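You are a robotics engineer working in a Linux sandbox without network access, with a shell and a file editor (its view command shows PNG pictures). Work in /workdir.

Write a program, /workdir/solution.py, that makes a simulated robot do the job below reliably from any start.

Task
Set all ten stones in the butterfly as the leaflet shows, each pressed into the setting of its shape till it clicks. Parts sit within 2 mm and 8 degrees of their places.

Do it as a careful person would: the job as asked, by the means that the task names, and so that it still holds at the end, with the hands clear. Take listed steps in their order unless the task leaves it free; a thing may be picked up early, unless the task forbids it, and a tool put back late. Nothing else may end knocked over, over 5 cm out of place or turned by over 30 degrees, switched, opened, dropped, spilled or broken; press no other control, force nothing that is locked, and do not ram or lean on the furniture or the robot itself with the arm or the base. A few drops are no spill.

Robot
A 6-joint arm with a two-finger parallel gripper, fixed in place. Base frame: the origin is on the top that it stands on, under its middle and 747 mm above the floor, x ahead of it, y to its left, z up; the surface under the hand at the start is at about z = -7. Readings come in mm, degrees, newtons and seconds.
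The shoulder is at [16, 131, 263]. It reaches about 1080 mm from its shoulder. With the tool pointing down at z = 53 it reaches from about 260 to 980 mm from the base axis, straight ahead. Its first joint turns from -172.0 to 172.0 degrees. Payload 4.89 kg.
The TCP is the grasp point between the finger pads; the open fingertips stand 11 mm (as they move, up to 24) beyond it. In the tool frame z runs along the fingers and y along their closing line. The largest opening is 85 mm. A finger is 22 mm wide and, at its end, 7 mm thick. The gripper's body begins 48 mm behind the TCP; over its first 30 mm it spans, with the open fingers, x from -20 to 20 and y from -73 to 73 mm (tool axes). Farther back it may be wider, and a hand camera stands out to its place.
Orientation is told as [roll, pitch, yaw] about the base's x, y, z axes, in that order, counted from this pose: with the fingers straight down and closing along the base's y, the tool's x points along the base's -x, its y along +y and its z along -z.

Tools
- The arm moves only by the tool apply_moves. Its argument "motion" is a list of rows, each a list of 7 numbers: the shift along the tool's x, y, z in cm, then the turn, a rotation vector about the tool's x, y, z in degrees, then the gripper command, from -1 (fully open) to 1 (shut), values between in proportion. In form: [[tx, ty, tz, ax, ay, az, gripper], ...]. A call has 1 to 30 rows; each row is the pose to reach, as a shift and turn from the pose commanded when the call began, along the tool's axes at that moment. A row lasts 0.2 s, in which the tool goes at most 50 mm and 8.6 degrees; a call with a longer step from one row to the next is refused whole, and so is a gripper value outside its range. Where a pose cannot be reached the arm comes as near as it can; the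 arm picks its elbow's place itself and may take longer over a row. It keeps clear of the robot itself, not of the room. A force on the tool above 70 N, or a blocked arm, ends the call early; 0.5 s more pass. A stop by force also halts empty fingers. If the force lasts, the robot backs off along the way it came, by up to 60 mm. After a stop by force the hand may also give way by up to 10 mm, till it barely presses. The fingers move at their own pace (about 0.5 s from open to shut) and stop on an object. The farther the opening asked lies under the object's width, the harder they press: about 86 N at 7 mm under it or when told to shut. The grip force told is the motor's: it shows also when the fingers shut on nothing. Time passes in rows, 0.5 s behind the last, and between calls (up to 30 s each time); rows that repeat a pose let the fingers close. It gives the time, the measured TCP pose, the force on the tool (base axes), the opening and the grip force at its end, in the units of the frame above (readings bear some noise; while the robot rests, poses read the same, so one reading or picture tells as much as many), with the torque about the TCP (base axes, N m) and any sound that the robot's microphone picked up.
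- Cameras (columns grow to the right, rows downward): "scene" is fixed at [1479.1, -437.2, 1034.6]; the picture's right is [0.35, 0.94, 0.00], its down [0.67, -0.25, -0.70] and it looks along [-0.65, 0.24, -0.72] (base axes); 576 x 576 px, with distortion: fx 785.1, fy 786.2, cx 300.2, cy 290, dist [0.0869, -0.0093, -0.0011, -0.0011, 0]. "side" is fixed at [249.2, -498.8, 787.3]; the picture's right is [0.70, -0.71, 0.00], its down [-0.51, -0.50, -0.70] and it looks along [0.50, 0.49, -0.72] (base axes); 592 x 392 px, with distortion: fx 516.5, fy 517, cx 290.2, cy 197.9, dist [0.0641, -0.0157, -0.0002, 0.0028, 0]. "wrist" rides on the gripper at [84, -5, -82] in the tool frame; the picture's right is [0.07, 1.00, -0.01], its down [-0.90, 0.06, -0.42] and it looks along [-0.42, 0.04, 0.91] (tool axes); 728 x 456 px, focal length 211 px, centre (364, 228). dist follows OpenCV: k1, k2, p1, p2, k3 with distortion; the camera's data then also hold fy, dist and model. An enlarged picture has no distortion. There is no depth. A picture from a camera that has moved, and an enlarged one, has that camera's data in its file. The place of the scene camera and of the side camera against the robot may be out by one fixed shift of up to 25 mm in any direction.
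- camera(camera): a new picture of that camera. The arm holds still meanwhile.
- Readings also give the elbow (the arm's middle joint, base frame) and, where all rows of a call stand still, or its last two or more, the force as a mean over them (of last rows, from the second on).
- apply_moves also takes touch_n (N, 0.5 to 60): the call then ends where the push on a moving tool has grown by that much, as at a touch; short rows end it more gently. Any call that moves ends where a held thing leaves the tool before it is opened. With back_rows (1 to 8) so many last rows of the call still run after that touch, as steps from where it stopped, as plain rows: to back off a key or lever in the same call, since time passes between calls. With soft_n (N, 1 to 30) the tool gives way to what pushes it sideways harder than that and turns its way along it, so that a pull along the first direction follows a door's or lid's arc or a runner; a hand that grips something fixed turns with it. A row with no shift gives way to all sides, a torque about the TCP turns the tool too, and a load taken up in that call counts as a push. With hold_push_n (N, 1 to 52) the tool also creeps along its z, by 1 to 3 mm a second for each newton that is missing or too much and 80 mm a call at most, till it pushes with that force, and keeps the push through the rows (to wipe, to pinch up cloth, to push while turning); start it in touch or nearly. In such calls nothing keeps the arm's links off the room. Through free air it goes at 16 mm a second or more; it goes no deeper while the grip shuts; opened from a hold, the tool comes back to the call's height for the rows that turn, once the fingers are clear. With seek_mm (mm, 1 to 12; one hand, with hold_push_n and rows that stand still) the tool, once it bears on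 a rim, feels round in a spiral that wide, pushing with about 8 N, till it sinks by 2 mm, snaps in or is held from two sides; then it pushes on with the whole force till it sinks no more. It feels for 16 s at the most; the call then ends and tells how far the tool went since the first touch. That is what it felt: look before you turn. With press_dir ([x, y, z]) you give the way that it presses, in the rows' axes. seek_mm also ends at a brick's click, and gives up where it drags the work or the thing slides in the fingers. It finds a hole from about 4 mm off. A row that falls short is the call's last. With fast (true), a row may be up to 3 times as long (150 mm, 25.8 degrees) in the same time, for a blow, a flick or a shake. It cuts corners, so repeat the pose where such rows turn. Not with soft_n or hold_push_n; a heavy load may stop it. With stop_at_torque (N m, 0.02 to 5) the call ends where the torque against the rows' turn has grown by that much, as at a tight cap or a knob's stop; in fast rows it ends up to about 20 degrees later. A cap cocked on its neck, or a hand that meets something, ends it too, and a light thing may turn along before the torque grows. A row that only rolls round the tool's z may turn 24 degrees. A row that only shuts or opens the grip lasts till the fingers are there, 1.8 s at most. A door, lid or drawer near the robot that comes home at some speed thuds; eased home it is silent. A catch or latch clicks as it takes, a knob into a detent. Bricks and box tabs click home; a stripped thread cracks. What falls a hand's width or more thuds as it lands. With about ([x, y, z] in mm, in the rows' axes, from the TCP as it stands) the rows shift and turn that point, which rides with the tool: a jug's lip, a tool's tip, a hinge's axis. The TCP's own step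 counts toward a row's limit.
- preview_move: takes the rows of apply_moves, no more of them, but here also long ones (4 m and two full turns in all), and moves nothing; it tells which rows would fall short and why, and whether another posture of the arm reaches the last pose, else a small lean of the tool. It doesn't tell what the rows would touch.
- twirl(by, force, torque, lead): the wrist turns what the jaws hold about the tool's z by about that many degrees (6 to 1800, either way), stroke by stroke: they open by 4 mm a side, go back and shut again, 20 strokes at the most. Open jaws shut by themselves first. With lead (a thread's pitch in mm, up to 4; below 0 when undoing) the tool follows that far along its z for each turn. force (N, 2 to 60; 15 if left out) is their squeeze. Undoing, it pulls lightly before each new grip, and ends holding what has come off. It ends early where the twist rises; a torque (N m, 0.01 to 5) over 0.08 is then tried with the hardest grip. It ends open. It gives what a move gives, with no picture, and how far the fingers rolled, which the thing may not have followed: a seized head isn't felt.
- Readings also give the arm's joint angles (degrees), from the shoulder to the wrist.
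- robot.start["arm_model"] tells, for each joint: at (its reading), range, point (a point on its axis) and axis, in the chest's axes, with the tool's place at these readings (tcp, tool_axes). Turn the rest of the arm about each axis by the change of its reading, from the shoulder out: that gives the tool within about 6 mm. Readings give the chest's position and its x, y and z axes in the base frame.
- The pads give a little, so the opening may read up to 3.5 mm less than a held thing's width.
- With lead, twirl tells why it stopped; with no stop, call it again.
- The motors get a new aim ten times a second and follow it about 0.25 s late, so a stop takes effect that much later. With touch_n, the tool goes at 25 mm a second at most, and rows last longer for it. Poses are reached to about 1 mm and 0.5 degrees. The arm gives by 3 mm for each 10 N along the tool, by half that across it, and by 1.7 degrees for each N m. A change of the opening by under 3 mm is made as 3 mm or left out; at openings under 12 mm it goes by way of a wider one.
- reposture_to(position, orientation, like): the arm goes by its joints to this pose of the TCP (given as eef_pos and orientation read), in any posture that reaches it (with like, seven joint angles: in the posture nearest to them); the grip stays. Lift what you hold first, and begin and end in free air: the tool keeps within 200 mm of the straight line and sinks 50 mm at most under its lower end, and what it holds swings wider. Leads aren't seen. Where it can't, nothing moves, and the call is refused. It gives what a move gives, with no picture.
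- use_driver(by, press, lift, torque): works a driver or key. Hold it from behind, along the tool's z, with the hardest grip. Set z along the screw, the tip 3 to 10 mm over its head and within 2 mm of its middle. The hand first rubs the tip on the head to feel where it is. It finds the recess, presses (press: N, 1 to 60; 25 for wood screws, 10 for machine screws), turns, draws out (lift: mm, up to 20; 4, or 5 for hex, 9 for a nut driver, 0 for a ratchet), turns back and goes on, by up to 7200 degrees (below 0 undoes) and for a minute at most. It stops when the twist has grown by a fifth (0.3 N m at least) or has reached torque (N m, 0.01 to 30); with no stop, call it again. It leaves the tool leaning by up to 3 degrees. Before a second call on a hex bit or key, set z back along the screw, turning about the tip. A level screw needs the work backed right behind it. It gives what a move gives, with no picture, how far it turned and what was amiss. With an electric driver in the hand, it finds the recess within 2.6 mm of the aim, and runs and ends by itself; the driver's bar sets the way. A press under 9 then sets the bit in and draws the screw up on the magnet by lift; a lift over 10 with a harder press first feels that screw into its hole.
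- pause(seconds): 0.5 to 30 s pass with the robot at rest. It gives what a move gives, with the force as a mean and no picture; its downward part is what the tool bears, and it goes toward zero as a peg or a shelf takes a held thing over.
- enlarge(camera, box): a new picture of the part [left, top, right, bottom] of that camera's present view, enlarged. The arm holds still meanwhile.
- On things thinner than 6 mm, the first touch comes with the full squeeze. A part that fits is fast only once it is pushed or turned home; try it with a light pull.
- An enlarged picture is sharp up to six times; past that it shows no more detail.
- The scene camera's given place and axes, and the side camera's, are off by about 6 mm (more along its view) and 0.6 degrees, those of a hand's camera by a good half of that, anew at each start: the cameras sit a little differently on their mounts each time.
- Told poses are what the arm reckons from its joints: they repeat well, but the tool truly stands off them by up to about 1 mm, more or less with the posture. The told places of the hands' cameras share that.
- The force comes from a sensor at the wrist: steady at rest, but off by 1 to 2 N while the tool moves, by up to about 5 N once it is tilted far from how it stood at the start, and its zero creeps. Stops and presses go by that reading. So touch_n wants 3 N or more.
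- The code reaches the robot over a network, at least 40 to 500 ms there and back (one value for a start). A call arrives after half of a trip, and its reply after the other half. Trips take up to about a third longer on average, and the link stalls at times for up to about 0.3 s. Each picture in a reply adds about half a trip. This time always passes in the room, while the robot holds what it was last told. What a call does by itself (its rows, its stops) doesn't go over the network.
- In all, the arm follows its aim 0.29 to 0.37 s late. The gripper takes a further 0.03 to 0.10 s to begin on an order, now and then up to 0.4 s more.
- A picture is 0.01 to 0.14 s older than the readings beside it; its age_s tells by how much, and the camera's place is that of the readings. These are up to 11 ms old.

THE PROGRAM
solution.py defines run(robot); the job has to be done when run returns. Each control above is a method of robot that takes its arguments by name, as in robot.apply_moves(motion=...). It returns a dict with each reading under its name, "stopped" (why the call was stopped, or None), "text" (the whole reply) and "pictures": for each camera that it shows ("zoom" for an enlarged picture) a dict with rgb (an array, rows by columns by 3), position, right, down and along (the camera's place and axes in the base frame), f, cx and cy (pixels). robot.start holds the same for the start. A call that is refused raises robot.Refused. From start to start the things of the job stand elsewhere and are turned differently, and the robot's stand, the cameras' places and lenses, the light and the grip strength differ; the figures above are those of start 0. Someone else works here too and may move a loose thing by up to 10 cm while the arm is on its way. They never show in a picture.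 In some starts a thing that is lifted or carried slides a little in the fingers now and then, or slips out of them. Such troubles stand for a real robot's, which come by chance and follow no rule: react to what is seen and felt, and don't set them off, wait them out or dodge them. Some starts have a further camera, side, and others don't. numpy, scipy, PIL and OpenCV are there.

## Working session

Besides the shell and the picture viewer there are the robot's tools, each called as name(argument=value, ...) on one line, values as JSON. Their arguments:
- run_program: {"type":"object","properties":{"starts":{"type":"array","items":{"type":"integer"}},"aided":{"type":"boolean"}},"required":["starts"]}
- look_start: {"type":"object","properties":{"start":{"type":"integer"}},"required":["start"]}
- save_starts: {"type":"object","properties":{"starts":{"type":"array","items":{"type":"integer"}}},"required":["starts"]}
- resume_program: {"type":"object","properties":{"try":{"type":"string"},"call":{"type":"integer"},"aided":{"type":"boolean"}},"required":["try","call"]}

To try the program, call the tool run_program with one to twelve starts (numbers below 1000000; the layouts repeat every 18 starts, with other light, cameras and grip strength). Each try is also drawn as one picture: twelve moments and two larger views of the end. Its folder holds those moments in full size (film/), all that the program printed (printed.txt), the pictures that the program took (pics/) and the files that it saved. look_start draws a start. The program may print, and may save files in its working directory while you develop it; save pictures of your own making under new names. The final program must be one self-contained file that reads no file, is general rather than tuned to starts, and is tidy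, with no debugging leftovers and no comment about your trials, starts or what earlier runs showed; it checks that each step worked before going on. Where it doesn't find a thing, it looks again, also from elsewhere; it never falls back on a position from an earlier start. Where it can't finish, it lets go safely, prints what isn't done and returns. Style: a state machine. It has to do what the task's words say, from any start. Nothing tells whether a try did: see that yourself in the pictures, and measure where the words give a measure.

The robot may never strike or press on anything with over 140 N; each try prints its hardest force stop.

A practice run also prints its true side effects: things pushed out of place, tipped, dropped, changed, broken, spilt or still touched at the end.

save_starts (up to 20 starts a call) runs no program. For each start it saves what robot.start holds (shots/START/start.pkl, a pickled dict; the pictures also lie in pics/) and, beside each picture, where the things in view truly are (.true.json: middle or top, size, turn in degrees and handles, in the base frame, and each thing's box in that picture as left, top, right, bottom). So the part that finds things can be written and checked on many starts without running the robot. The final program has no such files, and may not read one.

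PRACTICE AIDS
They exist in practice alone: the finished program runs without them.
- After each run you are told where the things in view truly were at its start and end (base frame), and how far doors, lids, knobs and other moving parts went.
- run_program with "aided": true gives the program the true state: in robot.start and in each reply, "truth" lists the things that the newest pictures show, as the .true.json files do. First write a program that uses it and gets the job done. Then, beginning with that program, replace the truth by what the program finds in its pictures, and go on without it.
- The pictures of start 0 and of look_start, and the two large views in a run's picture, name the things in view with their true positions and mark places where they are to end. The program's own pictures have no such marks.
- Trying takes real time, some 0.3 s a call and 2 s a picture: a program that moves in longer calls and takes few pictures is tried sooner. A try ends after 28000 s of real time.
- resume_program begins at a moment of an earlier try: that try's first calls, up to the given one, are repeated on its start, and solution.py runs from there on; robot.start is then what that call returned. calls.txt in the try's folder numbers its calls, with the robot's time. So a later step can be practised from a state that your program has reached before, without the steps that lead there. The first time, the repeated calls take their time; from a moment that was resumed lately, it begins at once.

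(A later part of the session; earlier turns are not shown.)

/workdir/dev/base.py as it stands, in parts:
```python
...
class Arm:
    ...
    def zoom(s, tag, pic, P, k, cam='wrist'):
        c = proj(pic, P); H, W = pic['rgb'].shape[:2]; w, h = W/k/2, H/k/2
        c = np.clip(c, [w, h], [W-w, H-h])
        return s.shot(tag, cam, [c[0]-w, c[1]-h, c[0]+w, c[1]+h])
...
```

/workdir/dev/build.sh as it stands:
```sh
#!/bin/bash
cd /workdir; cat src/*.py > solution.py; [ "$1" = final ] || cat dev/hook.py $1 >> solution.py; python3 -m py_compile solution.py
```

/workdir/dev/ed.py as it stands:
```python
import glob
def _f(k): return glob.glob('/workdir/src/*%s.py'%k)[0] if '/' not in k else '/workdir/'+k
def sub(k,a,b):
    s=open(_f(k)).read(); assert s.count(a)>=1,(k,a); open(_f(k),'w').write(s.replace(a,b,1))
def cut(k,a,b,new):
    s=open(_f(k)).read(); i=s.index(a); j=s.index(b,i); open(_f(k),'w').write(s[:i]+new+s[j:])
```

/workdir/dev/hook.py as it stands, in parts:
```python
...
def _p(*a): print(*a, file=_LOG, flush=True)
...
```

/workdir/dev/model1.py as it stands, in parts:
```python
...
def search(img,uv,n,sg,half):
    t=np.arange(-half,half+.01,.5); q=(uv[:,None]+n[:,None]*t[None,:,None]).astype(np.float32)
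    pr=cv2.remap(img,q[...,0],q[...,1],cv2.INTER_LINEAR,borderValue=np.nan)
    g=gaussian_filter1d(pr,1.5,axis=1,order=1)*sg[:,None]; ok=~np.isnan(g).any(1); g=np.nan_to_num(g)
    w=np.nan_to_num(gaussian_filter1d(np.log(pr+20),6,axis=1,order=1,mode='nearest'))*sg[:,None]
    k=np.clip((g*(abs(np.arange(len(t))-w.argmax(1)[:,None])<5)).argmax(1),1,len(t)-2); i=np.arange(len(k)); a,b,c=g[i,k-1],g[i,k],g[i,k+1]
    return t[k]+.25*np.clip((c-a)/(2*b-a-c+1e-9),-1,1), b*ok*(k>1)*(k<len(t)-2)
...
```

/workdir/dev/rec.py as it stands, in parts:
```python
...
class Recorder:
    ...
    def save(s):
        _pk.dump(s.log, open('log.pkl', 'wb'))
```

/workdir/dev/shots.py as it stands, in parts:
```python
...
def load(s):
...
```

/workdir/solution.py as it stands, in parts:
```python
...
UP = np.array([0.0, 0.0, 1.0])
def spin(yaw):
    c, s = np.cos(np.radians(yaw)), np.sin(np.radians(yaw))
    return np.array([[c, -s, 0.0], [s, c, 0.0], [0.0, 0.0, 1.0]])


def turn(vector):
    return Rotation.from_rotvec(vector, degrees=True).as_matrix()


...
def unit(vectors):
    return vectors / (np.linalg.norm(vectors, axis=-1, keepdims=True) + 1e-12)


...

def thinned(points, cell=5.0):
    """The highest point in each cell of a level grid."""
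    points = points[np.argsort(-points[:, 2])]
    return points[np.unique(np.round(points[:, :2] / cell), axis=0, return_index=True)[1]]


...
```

View /workdir/runs/040_start905023/film.png

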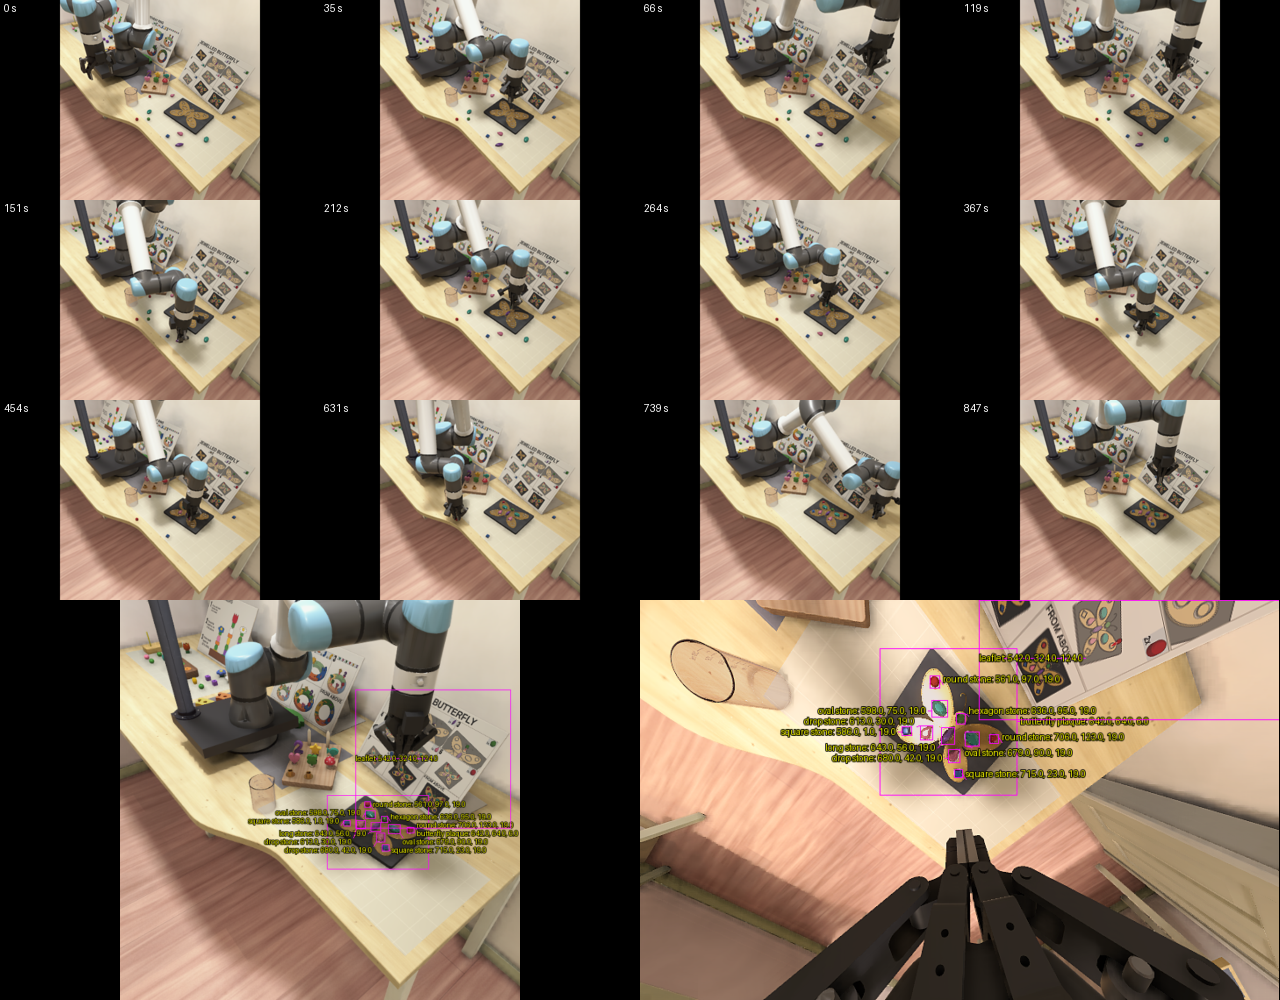

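```bash
cd /workdir && cp solution.py /tmp/final_040.py && rm -rf /tmp/src_bak4 && cp -r src /tmp/src_bak4 && ls runs/040_start905023/film | tr '\n' ' '; python3 - <<'EOF'
import glob,json,os,numpy as np
fs=sorted(glob.glob('/workdir/runs/040_start905023/pics/*zoom.json'),key=lambda f:int(os.path.basename(f).split('_')[0]))
T={int(l.split()[0]):l.split()[1] for l in open('/workdir/runs/040_start905023/calls.txt') if l[0].isdigit()}
print(len(fs))
for f in fs:
    j=json.load(open(f)); p=j['position']; n=int(os.path.basename(f).split('_')[0])
    if p[1]>170: print(n,T[n],np.round(p),np.round(j['right'],1))
EOF
cat dev/hook.py
```

```text
00_0s.png 01_35s.png 02_66s.png 03_119s.png 04_151s.png 05_212s.png 06_264s.png 07_367s.png 08_454s.png 09_631s.png 10_739s.png 11_847s.png 148
582 796.3 [802. 286. 185.] [ 1.  -0.2  0. ]
587 800.8 [848. 317. 124.] [ 0.7 -0.7  0. ]
590 805.4 [848. 317. 107.] [ 0.7 -0.7  0. ]


# ---- dev hooks
import pickle as _pk, time as _tm
_LOG = open('dev.txt', 'w'); _PICS = []; _NOW = ['']
def _p(*a): print(*a, file=_LOG, flush=True)
def _r(x, n=1): return np.round(np.asarray(x, float), n).tolist()
class _Rec:
    def __init__(s, robot): s._r = robot; s.start = robot.start; s.Refused = robot.Refused; s.truth = robot.start.get('truth'); s.n = 0
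    def __getattr__(s, name):
        f = getattr(s._r, name)
        def call(**kw):
            s.n += 1; r = f(**kw)
            if r.get('truth'): s.truth = r['truth']
            if name == 'apply_moves':
                extra = [l for l in r['text'].split('\n') if not l.startswith(('elbow', 'chest', 'joint', 'clock', 'eef', 'orient', 'wrist_f', 'mean f', 'ft_t', 'gripper_', 'stops so'))]
                if extra or 'hold_push_n' in kw: _p('    #%d' % s.n, {k: v for k, v in kw.items() if k != 'motion'}, r['eef_pos'], r['wrist_force'], r['gripper_width'], ' | '.join(extra)[:200])
            return r
        return call
def _wrap(cls, name, after):
    f = getattr(cls, name) if cls else globals()[name]
    def g(*a, **k):
        r = f(*a, **k); after(r, *a, **k); return r
    g.__name__ = name
    if cls: setattr(cls, name, g)
    else: globals()[name] = g
def _true(name, place):
    T = [t for t in _J.robot.truth or [] if name in t['name']]
    if not T: return ''
    t = min(T, key=lambda t: apart(t['centre'], place)); return 'TRUE %s %s tilt %s' % (t['centre'], t['yaw'], t['tilt'])
def _state(name):
    f = getattr(Job, name)
    def g(self, *a):
        _NOW[0] = name
        _p('%s #%d t=%.0f real=%.0f' % (name.upper(), self.robot.n, self.hand.reading['clock'], _tm.time() - _T0), self.todo[0][0].name if self.todo else '', _r(self.hand.place), _r(self.hand.yaw), self.hand.width)
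        try: return f(self, *a)
        except Exception as e: _p('  !!', name, repr(e)); raise
    g.__name__ = name; setattr(Job, name, g)
for _n in 'find_plaque calibrate feel_height survey locate grasp carry align press release put_down recover press_top study inspect'.split():
    if hasattr(Job, _n): _state(_n)
_wrap(None, 'fit_stone', lambda r, v, g, *a, **k: _NOW[0] == 'study' and len(v) == 1 or (_p('  fit #%d' % _J.robot.n, _r(r[0].place), 'yaw %.1f tilt %.1f sharp %.2f' % (r[0].yaw, r[0].tilt, r[1]), 'd', _r((r[0].place - g[0].place) @ _J.hand.axes), _r(wrap(r[0].yaw - g[0].yaw)), _true(r[0].cut.name, r[0].place)), _PICS.append(('fit', _J.robot.n, _NOW[0], r[0].cut.name, r[0].place, r[0].axes, r[0].scale, g[0].place, g[0].axes))))
_wrap(None, 'fit_plaque', lambda r, v, p, *a, **k: _NOW[0] == 'calibrate' and len(v) < 7 and r[1] > .8 or _p('  plaque #%d' % _J.robot.n, _r(r[0].place), 'yaw %.1f S %.3f share %.2f' % (r[0].yaw, r[0].scale, r[1]), _true('plaque', p.place)))
_wrap(Job, 'choose_grip', lambda r, j: _p('  choose', _r(r.place), 'yaw %.0f lean %.0f width %.1f play %.1f plain %d cost %.2f' % (r.yaw, r.lean, r.width, r.play, r.plain, r.cost)))
_wrap(Job, 'survey', lambda r, j: _p('  blobs', [(b.cut.name, _r(b.place[:2], 0), _r(b.merit)) for b in j.blobs], len(j.room)))
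_wrap(Job, 'feel_height', lambda r, j: _p('  table %.2f' % j.table, 'mount', _r(j.hand.mount, 2)))
_wrap(Hand, 'look', lambda r, h, *a: _PICS.append(('look', _J.robot.n, _NOW[0], h.place, h.axes, h.width, h.mount, _J.robot.truth)))
_wrap(Hand, 'pick', lambda r, h: _p('  pick', r, h.width, h.reading['gripper_force'], _r(h.place)))
_wrap(Hand, 'grip', lambda r, h, o: _J.table is None or _p('  grip', _r(o), h.width, 'F', h.reading['gripper_force'], h.reading['wrist_force'], 'clear %.0f' % clearance(_J.room, h.place, h.axes, 30), 'swing %.0f' % h.reading['joint angles'][-1]))
def run(robot):
    global _J, _T0
    _T0 = _tm.time(); rec = _Rec(robot)
    if 'scene' not in robot.start.get('pictures', {}):
        rec.start = dict(robot.pause(seconds=0.5)); rec.start['pictures'] = {c: robot.camera(camera=c)['pictures'][c] for c in ('scene', 'wrist')}
    _J = Job(rec)
    try: _J.run()
    finally:
        _p('END real=%.0f' % (_tm.time() - _T0)); pl = _J.plaque
        _pk.dump(dict(pics=_PICS, room=_J.room, table=_J.table, light=_J.light, plaque=pl and (pl.place, pl.yaw, pl.scale)), open('dev.pkl', 'wb'))
```

```bash
cd /workdir && python3 - <<'EOF'
from PIL import Image
import glob
fs=sorted(glob.glob('/workdir/runs/040_start905023/film/*.png'))
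print(Image.open(fs[0]).size)
M=Image.new('RGB',(1500,500))
for i,k in enumerate((9,10,11)):
    m=Image.open(fs[k]); w,h=m.size
    M.paste(m.crop((w*.4,0.1*h,w,h*.7)).resize((500,500),Image.LANCZOS),(500*i,0))
M.save('/tmp/m.png')
EOF
sed -n 574,606p runs/040_start905023/calls.txt | tr '\n' ';'
cat > /tmp/nop.py <<'EOF'
def run(robot):
    r = robot.start
    print(r['eef_pos'], r['orientation'], r['joint angles'], r['elbow'])
EOF
```

```text
(640, 400)
574 773.3 s apply_moves;575 774.4 s pause;576 774.5 s enlarge;577 790.4 s apply_moves;578 792.1 s apply_moves;579 793.2 s pause;580 793.3 s enlarge;581 795.2 s apply_moves;582 796.3 s pause;583 796.4 s enlarge;584 797.8 s apply_moves;585 799.1 s apply_moves;586 800.6 s apply_moves;587 800.8 s enlarge;588 802.0 s apply_moves;589 804.3 s apply_moves;590 805.4 s pause;591 805.5 s enlarge;592 805.7 s enlarge;593 807.3 s apply_moves;594 808.4 s pause;595 808.5 s enlarge;596 808.7 s enlarge;597 811.2 s apply_moves;598 813.3 s apply_moves;599 815.4 s apply_moves;600 817.5 s apply_moves;601 818.8 s apply_moves;602 819.9 s apply_moves;603 821.2 s apply_moves;604 822.3 s pause;605 822.4 s enlarge;606 823.9 s apply_moves;
```

View /tmp/m.png

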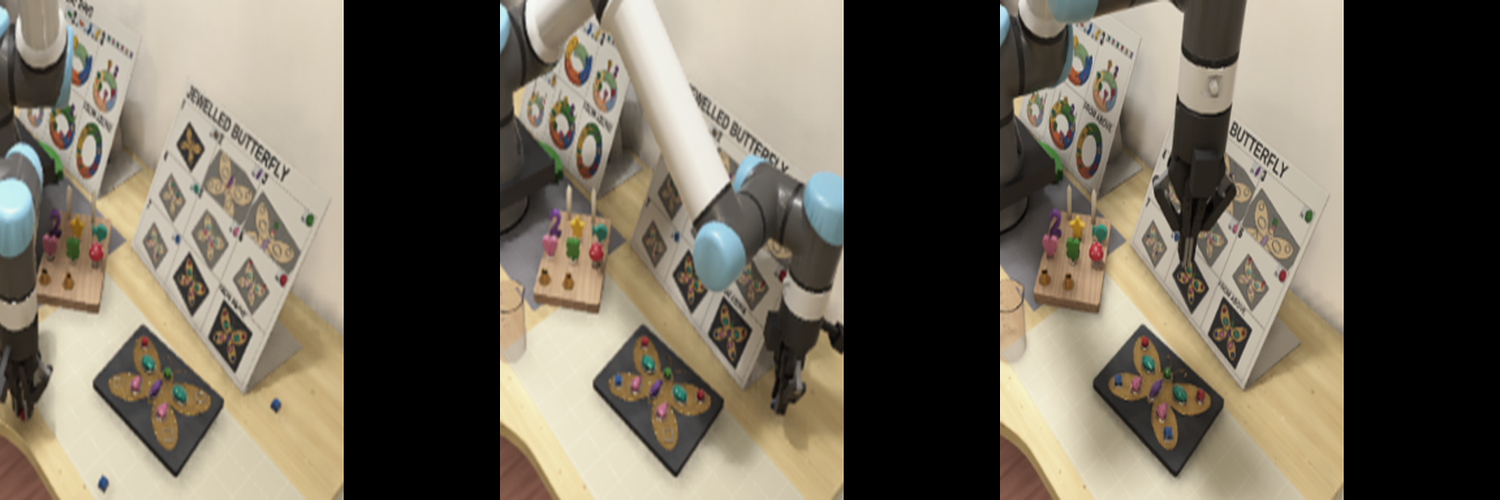

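```bash
cd /workdir && tail -3 runs/040_start905023/calls.txt; ls runs/040_start905023/pics | grep png | sort -n | tail -22 | tr '\n' ' '; echo; awk '$2>722 && $2<775' runs/040_start905023/calls.txt | tr '\n' ';'; python3 - <<'EOF'
import pickle
s=pickle.load(open('/workdir/shots/0/start.pkl','rb'))
import pprint; pprint.pprint(s['arm_model'],width=200)
EOF
```

```text
621 845.4 s pause
622 845.5 s enlarge
623 846.6 s apply_moves
561_zoom.png 562_zoom.png 572_zoom.png 582_zoom.png 587_zoom.png 590_zoom.png 607_zoom.png 615_zoom.png 618_zoom.png 621_zoom.png 624_zoom.png 629_zoom.png 632_zoom.png 636_zoom.png 640_zoom.png 641_zoom.png 644_zoom.png 645_zoom.png 654_zoom.png 666_zoom.png 669_zoom.png 672_zoom.png 
531 723.8 s apply_moves;532 724.8 s apply_moves;533 727.1 s apply_moves;534 728.3 s pause;535 728.4 s enlarge;536 730.7 s apply_moves;537 731.6 s apply_moves;538 733.3 s apply_moves;539 734.4 s pause;540 734.5 s enlarge;541 736.4 s apply_moves;542 737.5 s pause;543 737.6 s enlarge;544 739.0 s apply_moves;545 740.4 s apply_moves;546 741.3 s apply_moves;547 742.2 s apply_moves;548 743.1 s apply_moves;549 744.0 s apply_moves;550 744.9 s apply_moves;551 745.8 s apply_moves;552 746.7 s apply_moves;553 747.6 s apply_moves;554 749.0 s apply_moves;555 750.3 s apply_moves;556 754.0 s apply_moves;557 755.3 s apply_moves;558 756.4 s pause;559 756.5 s enlarge;560 757.5 s apply_moves;561 759.2 s apply_moves;562 761.4 s apply_moves;563 762.7 s apply_moves;564 763.8 s apply_moves;565 765.0 s apply_moves;566 766.0 s pause;567 766.2 s enlarge;568 767.8 s apply_moves;569 769.0 s pause;570 769.1 s enlarge;571 770.5 s apply_moves;572 771.6 s pause;573 771.7 s enlarge;574 773.3 s apply_moves;575 774.4 s pause;576 774.5 s enlarge;{'at': [18.61, 4.59, 0.0, 102.88, 107.46, 90.0, 18.61],
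 'axis': [[0.0, 0.0, 1.0], [-0.3191, 0.9477, 0.0], [0.0, 0.0, 0.0], [-0.3191, 0.9477, 0.0], [0.3191, -0.9477, 0.0], [-0.9477, -0.3191, 0.0], [0.0, 0.0, -1.0]],
 'point': [[60.0, 0.0, 0.0], [16.0, 130.8, 0.0], [16.0, 130.8, 0.0], [90.0, 17.5, 423.7], [444.4, 136.8, 306.0], [403.8, 257.2, 306.0], [498.6, 289.1, 206.0]],
 'range': [[-170.0, 170.0], [-95.0, 112.0], [0.0, 0.0], [2.0, 164.0], [-66.0, 273.0], [-170.0, 170.0], [-175.0, 175.0]],
 'slides': [False, False, False, False, False, False, False],
 'tcp': [498.6, 289.1, 64.0],
 'tool_axes': [[-1.0, 0.0001, 0.0], [0.0001, 1.0, 0.0], [0.0, 0.0, -1.0]]}
```

```bash
cd /workdir && cp /tmp/nop.py solution.py && python3 - <<'EOF'
import glob,json,os,numpy as np
fs=sorted(glob.glob('/workdir/runs/040_start905023/pics/*zoom.json'),key=lambda f:int(os.path.basename(f).split('_')[0]))
E=[l.split()[:2] for l in open('/workdir/runs/040_start905023/calls.txt') if 'enlarge' in l]
print(len(fs),len(E))
for f,e in list(zip(fs,E))[-21:]:
    j=json.load(open(f)); print(os.path.basename(f),e,np.round(j['position']),'yaw %.0f'%(np.degrees(np.arctan2(j['right'][1],j['right'][0]))-90))
for f in glob.glob('/workdir/shots/1/pics/*true.json'):
    j=json.load(open(f))
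    for t in (j if isinstance(j,list) else j.get('things',[])):
        if 'leaflet' in t['name']: print(t)
EOF
```

```text
148 148
562_zoom.json ['516', '698.4'] [627.  66. 130.] yaw -129
572_zoom.json ['525', '712.0'] [626.  66. 141.] yaw -129
582_zoom.json ['535', '728.4'] [802. 286. 185.] yaw -99
587_zoom.json ['540', '734.5'] [848. 317. 124.] yaw -135
590_zoom.json ['543', '737.6'] [848. 317. 107.] yaw -135
607_zoom.json ['559', '756.5'] [702.  65. 141.] yaw -135
615_zoom.json ['567', '766.2'] [676.  27. 187.] yaw -135
618_zoom.json ['570', '769.1'] [658. -62. 187.] yaw -135
621_zoom.json ['573', '771.7'] [589.  -5. 187.] yaw -135
624_zoom.json ['576', '774.5'] [692.  47. 187.] yaw -135
629_zoom.json ['580', '793.3'] [642.  78. 139.] yaw -90
632_zoom.json ['583', '796.4'] [642.  78. 120.] yaw -90
636_zoom.json ['587', '800.8'] [642.  78. 129.] yaw -90
640_zoom.json ['591', '805.5'] [648.  65. 141.] yaw -40
641_zoom.json ['592', '805.7'] [648.  65. 141.] yaw -40
644_zoom.json ['595', '808.5'] [648.  64. 130.] yaw -40
645_zoom.json ['596', '808.7'] [648.  64. 130.] yaw -40
654_zoom.json ['605', '822.4'] [649.  64. 142.] yaw -40
666_zoom.json ['616', '839.8'] [609.  86. 207.] yaw -40
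669_zoom.json ['619', '842.5'] [552. 125. 277.] yaw -40
672_zoom.json ['622', '845.5'] [641.  63. 377.] yaw -40
{'name': 'leaflet', 'centre': [549.0, 321.0, 124.0], 'size': [405.0, 186.0, 256.0], 'yaw': -4.0, 'tilt': 0, 'foot_top_z': [-4.0, 252.0], 'box': [451, 0, 728, 412]}
{'name': 'leaflet', 'centre': [549.0, 321.0, 124.0], 'size': [405.0, 186.0, 256.0], 'yaw': -4.0, 'tilt': 0, 'foot_top_z': [-4.0, 252.0], 'box': [-9, 12, 229, 266]}
{'name': 'leaflet', 'centre': [549.0, 321.0, 124.0], 'size': [405.0, 186.0, 256.0], 'yaw': -4.0, 'tilt': 0, 'foot_top_z': [-4.0, 252.0], 'box': [390, 131, 585, 367]}
```

resume_program(try="040_start905023", call=555)

```text
start 905023: the program ran to its end; ended at 750 s after 0 calls; force stops 0; side effects: bf square1 is still touched; picture: runs/041_start905023/film.png
truly, at the start (base frame, mm): butterfly plaque middle [642.0, 63.0, 6.0], turned 10.0 degrees; long stone middle [766.0, -107.0, 3.0], turned -24.0 degrees; hexagon stone middle [542.0, -135.0, 3.0], turned -12.0 degrees; oval stone middle [817.0, 20.0, 3.0], turned -65.0 degrees; oval stone middle [498.0, -101.0, 3.0], turned -71.0 degrees; drop stone middle [716.0, -61.0, 3.0], turned 121.0 degrees; drop stone middle [460.0, 97.0, 3.0], turned -5.0 degrees; round stone middle [388.0, -25.0, 3.0], turned 83.0 degrees; round stone middle [508.0, -187.0, 3.0], turned -91.0 degrees; square stone middle [693.0, -120.0, 3.0], turned -117.0 degrees; square stone middle [798.0, 253.0, 3.0], turned 140.0 degrees; lab beaker middle [377.0, -139.0, 43.0], turned -97.0 degrees; candle cup middle [309.0, -7.0, 17.0], turned 45.0 degrees; candle cup middle [351.0, 34.0, 17.0], turned 45.0 degrees; heart figure middle [265.0, 37.0, 28.0], turned 45.0 degrees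; clover figure middle [307.0, 79.0, 29.0], turned 45.0 degrees
truly, at the end (base frame, mm): butterfly plaque middle [642.0, 64.0, 6.0], turned 10.0 degrees; long stone middle [643.0, 56.0, 19.0], turned 10.0 degrees; hexagon stone middle [636.0, 95.0, 19.0], turned 11.0 degrees; oval stone middle [679.0, 90.0, 19.0], turned 11.0 degrees; oval stone middle [598.0, 75.0, 19.0], turned -170.0 degrees; drop stone middle [613.0, 30.0, 19.0], turned 10.0 degrees; drop stone middle [680.0, 42.0, 19.0], turned 10.0 degrees; round stone middle [561.0, 97.0, 19.0], turned 100.0 degrees; round stone middle [706.0, 123.0, 19.0], turned -171.0 degrees; square stone middle [586.0, 1.0, 19.0], turned -170.0 degrees; square stone middle [799.0, 252.0, 77.0], turned 140.0 degrees; leaflet middle [542.0, 324.0, 124.0], turned -3.0 degrees
[800.9, 254.4, 99.6] [0.1, -0.3, -130.3] [9.2, 50.8, 0.0, 68.1, 118.8, 90.2, 139.5] [383.9, 59.9, 532.1]
```

```bash
cd /workdir && python3 - <<'EOF'
exec(open('dev/ed.py').read())
sub('dev/hook.py',"""            if name == 'apply_moves':
""","""            for t in r.get('truth') or []:
                if t['name'] == 'leaflet':
                    if _LEAF and _LEAF[-1]['centre'] != t['centre']: _p('  !! LEAFLET MOVED #%d' % s.n, _LEAF[-1]['centre'], t['centre'])
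                    _LEAF[1:] = [t]
            if name == 'apply_moves':
                _POSES.append((s.n, _NOW[0], r['eef_pos'], r['orientation'], r['gripper_width'], r['wrist_force'], r['joint angles'], r['elbow'], len(kw['motion'])))
""")
sub('dev/hook.py',"_NOW = ['']","_NOW = ['']; _POSES = []; _LEAF = []")
sub('dev/hook.py',"dict(pics=_PICS,","dict(pics=_PICS, poses=_POSES, leaf=_LEAF,")
EOF
dev/build.sh
```

```text
(no output)
```

run_program(starts=[905023,313,316], aided=true)

```text
start 905023: the program ran to its end; ended at 774 s after 568 calls; force stops 0; side effects: none; picture: runs/042_start905023/film.png
truly, at the start (base frame, mm): butterfly plaque middle [642.0, 63.0, 6.0], turned 10.0 degrees; long stone middle [766.0, -107.0, 3.0], turned -24.0 degrees; hexagon stone middle [542.0, -135.0, 3.0], turned -12.0 degrees; oval stone middle [817.0, 20.0, 3.0], turned -65.0 degrees; oval stone middle [498.0, -101.0, 3.0], turned -71.0 degrees; drop stone middle [716.0, -61.0, 3.0], turned 121.0 degrees; drop stone middle [460.0, 97.0, 3.0], turned -5.0 degrees; round stone middle [388.0, -25.0, 3.0], turned 83.0 degrees; round stone middle [508.0, -187.0, 3.0], turned -91.0 degrees; square stone middle [693.0, -120.0, 3.0], turned -117.0 degrees; square stone middle [798.0, 253.0, 3.0], turned 140.0 degrees; lab beaker middle [377.0, -139.0, 43.0], turned -97.0 degrees; candle cup middle [309.0, -7.0, 17.0], turned 45.0 degrees; candle cup middle [351.0, 34.0, 17.0], turned 45.0 degrees; heart figure middle [265.0, 37.0, 28.0], turned 45.0 degrees; clover figure middle [307.0, 79.0, 29.0], turned 45.0 degrees
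truly, at the end (base frame, mm): butterfly plaque middle [642.0, 63.0, 6.0], turned 10.0 degrees; long stone middle [643.0, 56.0, 19.0], turned 10.0 degrees; hexagon stone middle [636.0, 95.0, 19.0], turned 11.0 degrees; oval stone middle [679.0, 89.0, 19.0], turned 10.0 degrees; oval stone middle [598.0, 75.0, 19.0], turned -170.0 degrees; drop stone middle [613.0, 30.0, 19.0], turned 10.0 degrees; drop stone middle [680.0, 42.0, 19.0], turned 9.0 degrees; round stone middle [561.0, 97.0, 19.0], turned -57.0 degrees; round stone middle [706.0, 123.0, 19.0], turned -80.0 degrees; square stone middle [586.0, 1.0, 19.0], turned -170.0 degrees; square stone middle [715.0, 23.0, 19.0], turned 100.0 degrees; leaflet middle [549.0, 321.0, 124.0], turned -4.0 degrees

start 313: the program ran to its end; ended at 833 s after 641 calls; force stops 0; side effects: none; picture: runs/042_start313/film.png
truly, at the start (base frame, mm): butterfly plaque middle [649.0, 143.0, 3.0], turned 175.0 degrees; long stone middle [543.0, -3.0, 0.0], turned 123.0 degrees; hexagon stone middle [687.0, 0.0, 0.0], turned 120.0 degrees; oval stone middle [470.0, 55.0, 0.0], turned -98.0 degrees; oval stone middle [809.0, 89.0, 0.0], turned 82.0 degrees; drop stone middle [358.0, 22.0, 0.0], turned 17.0 degrees; drop stone middle [581.0, -75.0, 0.0], turned -10.0 degrees; round stone middle [873.0, 77.0, 0.0], turned 61.0 degrees; round stone middle [343.0, 173.0, 0.0], turned -173.0 degrees; square stone middle [798.0, -60.0, 0.0], turned 37.0 degrees; square stone middle [448.0, -21.0, 0.0], turned 21.0 degrees; resin bottle middle [308.0, -109.0, 43.0], turned 96.0 degrees
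truly, at the end (base frame, mm): butterfly plaque middle [649.0, 143.0, 3.0], turned 175.0 degrees; long stone middle [650.0, 152.0, 17.0], turned 174.0 degrees; hexagon stone middle [646.0, 109.0, 17.0], turned 115.0 degrees; oval stone middle [604.0, 127.0, 17.0], turned 175.0 degrees; oval stone middle [691.0, 119.0, 17.0], turned -6.0 degrees; drop stone middle [616.0, 177.0, 17.0], turned 175.0 degrees; drop stone middle [689.0, 170.0, 17.0], turned 174.0 degrees; round stone middle [722.0, 86.0, 17.0], turned 62.0 degrees; round stone middle [567.0, 101.0, 17.0], turned 83.0 degrees; square stone middle [586.0, 205.0, 17.0], turned 84.0 degrees; square stone middle [724.0, 192.0, 17.0], turned 85.0 degrees; leaflet middle [557.0, 387.0, 117.0], turned -5.0 degrees; fish figure middle [276.0, 209.0, 23.0], turned -4.0 degrees; toadstool figure middle [272.0, 146.0, 26.0], turned -4.0 degrees; candle middle [254.0, 271.0, 37.0], turned -4.0 degrees; star figure middle [216.0, 213.0, 28.0], turned -4.0 degrees
Setback: the round stone is not where it was

start 316: the program ran to its end; ended at 817 s after 474 calls; force stops 0; side effects: none; picture: runs/042_start316/film.png
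truly, at the start (base frame, mm): butterfly plaque middle [606.0, 108.0, 8.0], turned -20.0 degrees; long stone middle [808.0, -96.0, 4.0], turned -28.0 degrees; hexagon stone middle [798.0, -25.0, 4.0], turned 76.0 degrees; oval stone middle [343.0, -95.0, 4.0], turned -40.0 degrees; oval stone middle [818.0, -153.0, 4.0], turned -8.0 degrees; drop stone middle [705.0, -51.0, 4.0], turned -44.0 degrees; drop stone middle [454.0, -183.0, 4.0], turned 149.0 degrees; round stone middle [513.0, -118.0, 4.0], turned 173.0 degrees; round stone middle [410.0, -42.0, 4.0], turned 2.0 degrees; square stone middle [372.0, 47.0, 4.0], turned -166.0 degrees; square stone middle [905.0, 29.0, 4.0], turned -93.0 degrees; toadstool figure middle [301.0, 56.0, 30.0], turned 1.0 degrees; fish figure middle [299.0, 120.0, 27.0], turned 1.0 degrees; resin bottle middle [385.0, 236.0, 47.0], turned 74.0 degrees; clover figure middle [241.0, 55.0, 31.0], turned 1.0 degrees; candle middle [272.0, 180.0, 41.0], turned 1.0 degrees
truly, at the end (base frame, mm): butterfly plaque middle [606.0, 108.0, 8.0], turned -20.0 degrees; long stone middle [603.0, 100.0, 22.0], turned -20.0 degrees; hexagon stone middle [618.0, 140.0, 22.0], turned 100.0 degrees; oval stone middle [572.0, 142.0, 22.0], turned -20.0 degrees; oval stone middle [654.0, 112.0, 22.0], turned -20.0 degrees; drop stone middle [562.0, 93.0, 22.0], turned -20.0 degrees; drop stone middle [630.0, 67.0, 22.0], turned -20.0 degrees; round stone middle [697.0, 128.0, 22.0], turned 160.0 degrees; round stone middle [550.0, 182.0, 22.0], turned 2.0 degrees; square stone middle [522.0, 80.0, 22.0], turned 70.0 degrees; square stone middle [652.0, 32.0, 22.0], turned -111.0 degrees; leaflet middle [687.0, 340.0, 122.0], turned -9.0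 degrees; resin bottle middle [385.0, 236.0, 47.0], turned 74.0 degrees; fish figure middle [299.0, 120.0, 27.0], turned 1.0 degrees; toadstool figure middle [301.0, 56.0, 30.0], turned 1.0 degrees; candle middle [272.0, 180.0, 41.0], turned 1.0 degrees
```

```bash
cd /workdir && python3 dev/rep.py 042 | cut -c1-220; grep -A22 "^LOCATE.*square" runs/042_start905023/dev.txt | tail -23 | cut -c1-170; cat > dev/v_room.py <<'EOF'
import pickle,sys,numpy as np,cv2
sys.path.insert(0,'/workdir')
d=pickle.load(open('/workdir/runs/%s/dev.pkl'%sys.argv[1],'rb')); L=d['leaf'][0]; R=d['room']
c,s=np.cos(np.radians(L['yaw'])),np.sin(np.radians(L['yaw'])); A=np.array([[c,-s,0],[s,c,0],[0,0,1]])
P=(R-[*L['centre'][:2],0])@A; h=np.array(L['size'])/2
m=(abs(P[:,0])<h[0]+80)&(abs(P[:,1])<h[1]+40); P=P[m]
im=np.full((620,1500,3),255,np.uint8); k=1.8
def px(u,z,o): return int(o+k*u),int(560-k*z)
for p in P: cv2.circle(im,px(p[0],p[2],500),1,(0,0,0),-1); cv2.circle(im,px(p[1],p[2],1250),1,(0,0,0),-1)
z0,z1=L['foot_top_z']
cv2.rectangle(im,px(-h[0],z0,500),px(h[0],z1,500),(0,0,255)); cv2.rectangle(im,px(-h[1],z0,1250),px(h[1],z1,1250),(0,0,255))
cv2.imwrite('/tmp/m.png',im); print(L)
for p in d['poses']:
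    if p[2][1]>190 and p[2][2]<300: print(p[:4],p[5],np.round((np.array(p[2])-[*L['centre'][:2],0])@A))
EOF
python3 dev/v_room.py 042_start905023
```

```text
042_start313 END real=781 {'calibrate': 1, 'survey': 2, 'press': 10, 'press_top': 9, 'put_down': 1, 'study': 1} snap@ 22 42 42 32 42 32 42 32 52 32 seeks 0 minclear 6
    #446   !! grasp Trouble('the round stone is not where it was')
042_start316 END real=714 {'calibrate': 1, 'survey': 1, 'press': 10, 'press_top': 4, 'study': 1} snap@ 22 22 13 22 22 32 22 22 32 22 seeks 0 minclear 24
042_start905023 END real=741 {'calibrate': 1, 'survey': 1, 'press': 10, 'press_top': 10, 'put_down': 1, 'study': 1} snap@ 52 42 42 52 42 52 42 52 42 52 seeks 0 minclear 5
LOCATE #509 t=692 real=656 square [652.2, 1.0, 59.4] 139.9 26.4
  fit #512 [652.7, 0.6, 21.3] yaw 49.9 tilt 0.0 sharp 0.51 d [0.1, 0.1, -0.0] -0.1 TRUE [653.0, 1.0, 17.0] 140.0 tilt 0
STUDY #512 t=694 real=657 square [616.6, 24.5, 105.9] 139.9 0.0
  fit #521 [652.5, 0.8, 19.5] yaw 49.9 tilt 1.1 sharp 0.47 d [-2.4, -2.4, -2.4] 43.9 TRUE [653.0, 1.0, 17.0] 140.0 tilt 0
GRASP #521 t=703 real=675 square [636.7, 8.4, 105.4] 139.9 0.0
  choose [652.5, 0.8, 39.5] yaw 5 lean 0 width 14.7 play 9.0 plain 1 cost 0.02
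  fit #525 [652.8, 0.9, 19.5] yaw 49.6 tilt 0.0 sharp 0.64 d [-0.3, 0.1, 0.0] -0.3 TRUE [653.0, 1.0, 17.0] 140.0 tilt 0
  fit #528 [652.9, 0.8, 19.5] yaw 49.9 tilt 0.0 sharp 0.50 d [-0.4, 0.0, -0.0] 0.0 TRUE [653.0, 1.0, 17.0] 140.0 tilt 0
  grip 13.2 14.9 F 22.1 [-0.4, -0.3, 1.2] clear 19 swing -18
  grip 0.0 14.4 F 81.7 [-0.2, -0.3, 1.0] clear 19 swing -18
  fit #532 [652.8, 0.5, 28.2] yaw 49.5 tilt 0.0 sharp 0.36 d [-0.0, -0.1, -0.0] -0.5 TRUE [653.0, 1.0, 26.0] 140.0 tilt 0
CARRY #532 t=729 real=692 square [652.7, 0.5, 48.2] 4.8 14.4
  plaque #536 [641.8, 63.2, 11.9] yaw 9.9 S 1.006 share 1.00 TRUE [642.0, 63.0, 6.0] 10.0 tilt 0
ALIGN #536 t=733 real=697 square [714.6, 23.2, 59.9] -34.7 14.4
  fit #537 [714.8, 23.4, 39.7] yaw 10.3 tilt 0.7 sharp 0.44 d [0.3, 0.2, 0.2] 0.0 TRUE [715.0, 24.0, 37.0] 101.0 tilt 1
  plaque #540 [641.8, 62.9, 11.9] yaw 9.9 S 1.006 share 1.00 TRUE [642.0, 63.0, 6.0] 10.0 tilt 0
  fit #541 [715.1, 23.0, 28.6] yaw 9.9 tilt 0.7 sharp 0.43 d [-0.1, -0.3, -0.1] 0.1 TRUE [715.0, 24.0, 26.0] 100.0 tilt 1
PRESS #541 t=736 real=701 square [715.0, 23.2, 48.7] -34.9 14.4
    #542 {'hold_push_n': 5.0} [715.6, 22.8, 42.6] [-1.6, -0.2, 5.1] 14.4 
    #543 {'hold_push_n': 13} [715.5, 22.6, 42.5] [-1.9, 0.8, 13.2] 14.4 
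    #544 {'hold_push_n': 22} [715.5, 22.7, 42.4] [-2.4, 0.3, 21.7] 14.4 
    #545 {'hold_push_n': 1} [715.6, 22.8, 42.6] [-0.5, 0.3, 0.6] 14.4 
  grip 20.4 19.9 F 0.0 [-0.5, 0.1, 0.3] clear 33 swing 25
{'name': 'leaflet', 'centre': [549.0, 321.0, 124.0], 'size': [405.0, 186.0, 256.0], 'yaw': -4.0, 'tilt': 0, 'foot_top_z': [-4.0, 252.0]}
(477, 'locate', [799.7, 209.9, 104.1], [-0.4, -0.4, -94.1]) [-0.4, -0.3, 0.1] [258. -93. 104.]
(480, 'grasp', [799.4, 209.9, 104.1], [-0.1, 0.1, 22.8]) [-0.5, -0.5, 0.5] [258. -93. 104.]
(481, 'grasp', [799.7, 209.6, 104.3], [0.1, 0.1, 139.6]) [0.1, -0.4, 0.5] [258. -94. 104.]
(482, 'grasp', [798.7, 252.5, 60.0], [0.2, 0.1, 139.9]) [-0.6, 0.0, 0.3] [254. -51.  60.]
(483, 'grasp', [798.6, 252.2, 42.5], [0.1, 0.0, 139.9]) [-0.1, -0.3, 0.9] [254. -51.  42.]
(486, 'grasp', [798.5, 252.3, 25.2], [0.1, 0.0, 139.9]) [-0.7, -0.3, 0.7] [254. -51.  25.]
(489, 'grasp', [798.5, 252.3, 25.3], [-0.4, 0.0, 139.9]) [-0.3, -0.5, 0.4] [254. -51.  25.]
(490, 'grasp', [798.5, 252.3, 25.3], [-0.4, 0.0, 139.9]) [-0.4, -0.7, 0.2] [254. -51.  25.]
(491, 'grasp', [798.5, 252.4, 27.5], [-0.4, 0.0, 139.9]) [-0.1, -0.2, 0.2] [254. -51.  28.]
(492, 'grasp', [798.2, 252.3, 29.5], [-0.4, 0.0, 139.9]) [-0.2, 0.0, -0.2] [253. -51.  30.]
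(493, 'grasp', [798.3, 252.3, 31.3], [-0.4, 0.0, 139.9]) [-0.5, -0.3, 0.1] [253. -51.  31.]
(494, 'grasp', [798.5, 252.4, 33.5], [-0.4, 0.0, 139.9]) [-0.1, -0.3, 0.2] [254. -51.  34.]
(495, 'grasp', [798.4, 252.2, 35.5], [-0.4, 0.0, 139.9]) [-0.1, -0.2, -0.2] [254. -51.  36.]
(496, 'grasp', [798.2, 252.1, 35.2], [-0.4, 0.0, 139.9]) [-0.4, -0.4, 0.4] [253. -51.  35.]
(497, 'grasp', [798.2, 252.1, 37.5], [-0.4, 0.0, 139.9]) [-0.4, -0.3, -0.2] [253. -51.  38.]
(498, 'grasp', [798.0, 252.3, 39.4], [-0.4, 0.0, 139.9]) [-0.4, -0.5, -0.2] [253. -51.  39.]
(499, 'grasp', [798.4, 252.2, 41.6], [-0.4, 0.0, 139.9]) [-0.4, -0.2, -0.2] [254. -51.  42.]
(500, 'grasp', [798.3, 252.2, 41.5], [-0.4, 0.0, 139.9]) [-0.8, -0.3, -0.4] [253. -51.  42.]
(501, 'put_down', [797.7, 252.0, 59.9], [0.1, 0.0, 139.9]) [-0.7, -0.5, -0.1] [253. -51.  60.]
```

View /tmp/m.png

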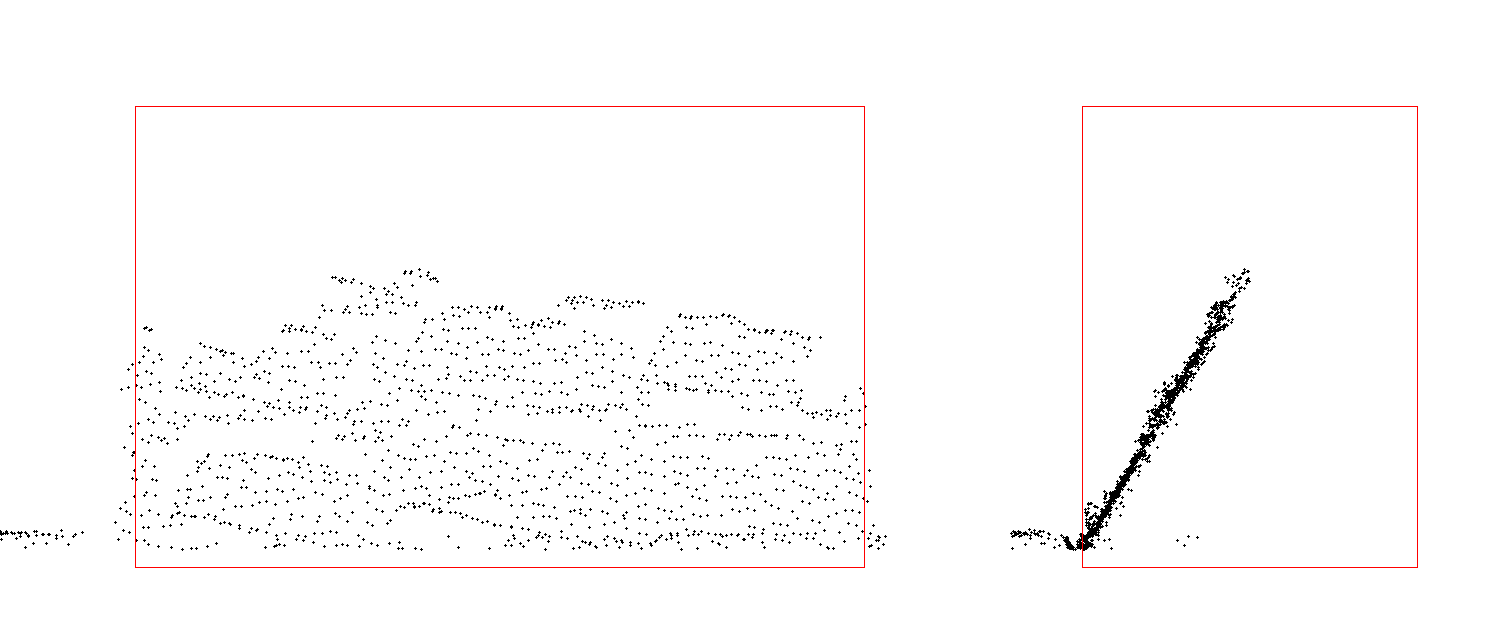

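```bash
cd /workdir && python3 - <<'EOF'
exec(open('dev/ed.py').read())
sub('room','''def thinned(points''','''def whole_card(points, top):
    """Points all over the largest leaning card among these, of which stereo shows only a part."""
    normals = np.array([spin(facing) @ turn([0, slope, 0]) @ UP
                        for facing, slope in product(range(0, 360, 2), range(50, 80, 3))])
    card = points[:0]
    for normal in normals:
        depths = np.sort(points @ normal)
        counts = np.searchsorted(depths, depths + 10) - np.arange(len(depths))
        if counts.max(initial=0) > len(card):
            card = points[np.abs(points @ normal - depths[counts.argmax()] - 5) <= 5]
    if len(card) < 150:
        return card
    normal = np.linalg.eigh(np.cov(card.T))[1][:, 0]
    along = unit(np.cross(UP, normal))
    rise, middle = np.cross(normal, along), card.mean(0)
    spots = np.sort((card - middle) @ along)
    spots = max(np.split(spots, np.flatnonzero(np.diff(spots) > 15) + 1), key=len)
    return np.array([middle + spot * along + (z - middle[2]) / rise[2] * rise
                     for spot in np.linspace(spots[0], spots[-1], 50)
                     for z in np.linspace(card[:, 2].min(), top, 40)])


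def thinned(points''')
EOF
dev/build.sh final; cat > dev/t_card.py <<'EOF'
import pickle,glob,json,re,sys,time,numpy as np
sys.path.insert(0,'/workdir')
from solution import *
def leaf(n):
    for k in range(n%18,78,18):
        for f in glob.glob('/workdir/shots/%d/pics/*true.json'%k):
            j=json.load(open(f))
            for t in (j if isinstance(j,list) else j.get('things',[])):
                if t['name']=='leaflet': return t
if __name__=='__main__':
  for f in sorted(glob.glob('/workdir/runs/0[34]*/dev.pkl')):
    d=pickle.load(open(f,'rb')); n=int(re.search(r'start(\d+)',f)[1]); R=d['room']
    if d['table'] is None or not len(R): continue
    L=leaf(n); t=time.time(); tall=R[R[:,2]>d['table']+25]; C=whole_card(tall,290); t=time.time()-t
    P=(C-[*L['centre'][:2],0])@spin(L['yaw']); h=np.array(L['size'])/2
    Q=(tall-[*L['centre'][:2],0])@spin(L['yaw']); on=(abs(Q[:,0])<h[0])&(abs(Q[:,1])<h[1])
    G=P.reshape(50,40,3) if len(P)==2000 else None
    print(f.split('/')[3],n%18,'n',on.sum(),len(tall),'top',L['foot_top_z'][1],'over %.0f %.0f'%(-P[:,0].min()-h[0],P[:,0].max()-h[0]),'v',None if G is None else np.round([G[i,j,1]+h[1]-(G[i,j,2]-d['table'])*0.577 for i in (0,-1) for j in (0,-1)]),'%.1fs'%t)
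EOF
python3 dev/t_card.py
```

```text
030_start112 4 n 1577 3987 top 266.0 over 9 9 v [-4. -1. -5. -2.] 0.2sTraceback (most recent call last):
  File "/workdir/dev/t_card.py", line 15, in <module>
    P=(C-[*L['centre'][:2],0])@spin(L['yaw']); h=np.array(L['size'])/2
           ~^^^^^^^^^^
TypeError: 'NoneType' object is not subscriptable
```

```bash
cd /workdir && python3 - <<'EOF'
exec(open('dev/ed.py').read())
sub('dev/t_card.py',"L=leaf(n); t=","L=leaf(n) or (d.get('leaf') or [None])[0]\n    if L is None:\n        C=whole_card(R[R[:,2]>d['table']+25],290); print(n,n%18,'no truth; width %.0f'%np.linalg.norm(C[0]-C[-40]),np.round(C.mean(0))); continue\n    t=")
EOF
python3 dev/t_card.py
```

```text
030_start112 4 n 1577 3987 top 266.0 over 9 9 v [-4. -1. -5. -2.] 0.2s
111 3 no truth; width 428 [-234.  782.  153.]
032_start113 5 n 1222 2903 top 256.0 over 9 4 v [-2.  2. -4. -0.] 0.2s
032_start114 6 n 770 2245 top 275.0 over 14 13 v [-9.  8.  0. 18.] 0.1s
116 8 no truth; width 422 [717. 328. 154.]
200 2 no truth; width 470 [754. 429. 157.]
201 3 no truth; width 429 [-233.  781.  153.]
033_start202 4 n 1252 2851 top 266.0 over 14 11 v [-5. -3. -6. -4.] 0.2s
033_start203 5 n 839 2131 top 256.0 over 5 -24 v [-6.  1. -7. -1.] 0.1s
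033_start205 7 n 1520 3109 top 241.0 over 7 11 v [-4. -1. -7. -5.] 0.2s
206 8 no truth; width 419 [717. 327. 155.]
033_start207 9 n 1043 2908 top 255.0 over 13 13 v [-4. -0. -4. -0.] 0.1s
033_start208 10 n 1340 3510 top 248.0 over 11 11 v [-7. -2. -3.  1.] 0.2s
200 2 no truth; width 469 [754. 430. 156.]
035_start204 6 n 1211 2915 top 275.0 over 14 15 v [-9. -2.  1.  7.] 0.1s
035_start205 7 n 1531 3102 top 241.0 over 11 8 v [-6. -4. -2. -0.] 0.2s
035_start207 9 n 1034 2791 top 255.0 over 12 14 v [-4. -2. -4. -3.] 0.1s
036_start209 11 n 789 2106 top 249.0 over 7 -26 v [-5. 13. -7. 11.] 0.1s
210 12 no truth; width 449 [601. 377. 157.]
036_start211 13 n 1046 2465 top 257.0 over 13 -32 v [-4.  2. -1.  5.] 0.1s
036_start212 14 n 1256 2948 top 247.0 over 11 9 v [-3. -0. -6. -3.] 0.2s
036_start213 15 n 924 2291 top 276.0 over 11 10 v [-3.  4. -8. -2.] 0.1s
036_start214 16 n 539 2793 top 273.0 over 9 -184 v [-2.  3. -5. -0.] 0.1s
036_start215 17 n 984 2398 top 255.0 over 9 -20 v [-4.  6. -7.  3.] 0.1s
036_start216 0 n 1347 2736 top 244.0 over 10 13 v [-3.  1. -3.  1.] 0.1s
036_start217 1 n 1198 2551 top 252.0 over 8 9 v [-7. -3. -7. -3.] 0.1s
218 2 no truth; width 477 [758. 428. 156.]
219 3 no truth; width 428 [-232.  779.  153.]
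036_start220 4 n 1499 4151 top 266.0 over 11 9 v [-7. -1. -8. -2.] 0.2s
111 3 no truth; width 429 [-234.  780.  153.]
037_start113 5 n 1245 2857 top 256.0 over 8 -9 v [-4.  0. -6. -2.] 0.2s
037_start117 9 n 1158 3025 top 255.0 over 10 10 v [-3. -1. -5. -2.] 0.2s
037_start118 10 n 1291 3324 top 248.0 over 12 15 v [-9. -6. -4. -1.] 0.2s
039_start117 9 n 1165 3064 top 255.0 over 11 15 v [-4. -2. -5. -3.] 0.2s
042_start313 7 n 1688 3363 top 241.0 over 15 11 v [-7. -3. -3.  0.] 0.2s
042_start316 10 n 1350 3302 top 248.0 over 13 13 v [-4. -1. -7. -4.] 0.2s
042_start905023 1 n 1174 2354 top 252.0 over 11 4 v [-7. -2. -6. -2.] 0.1s
```

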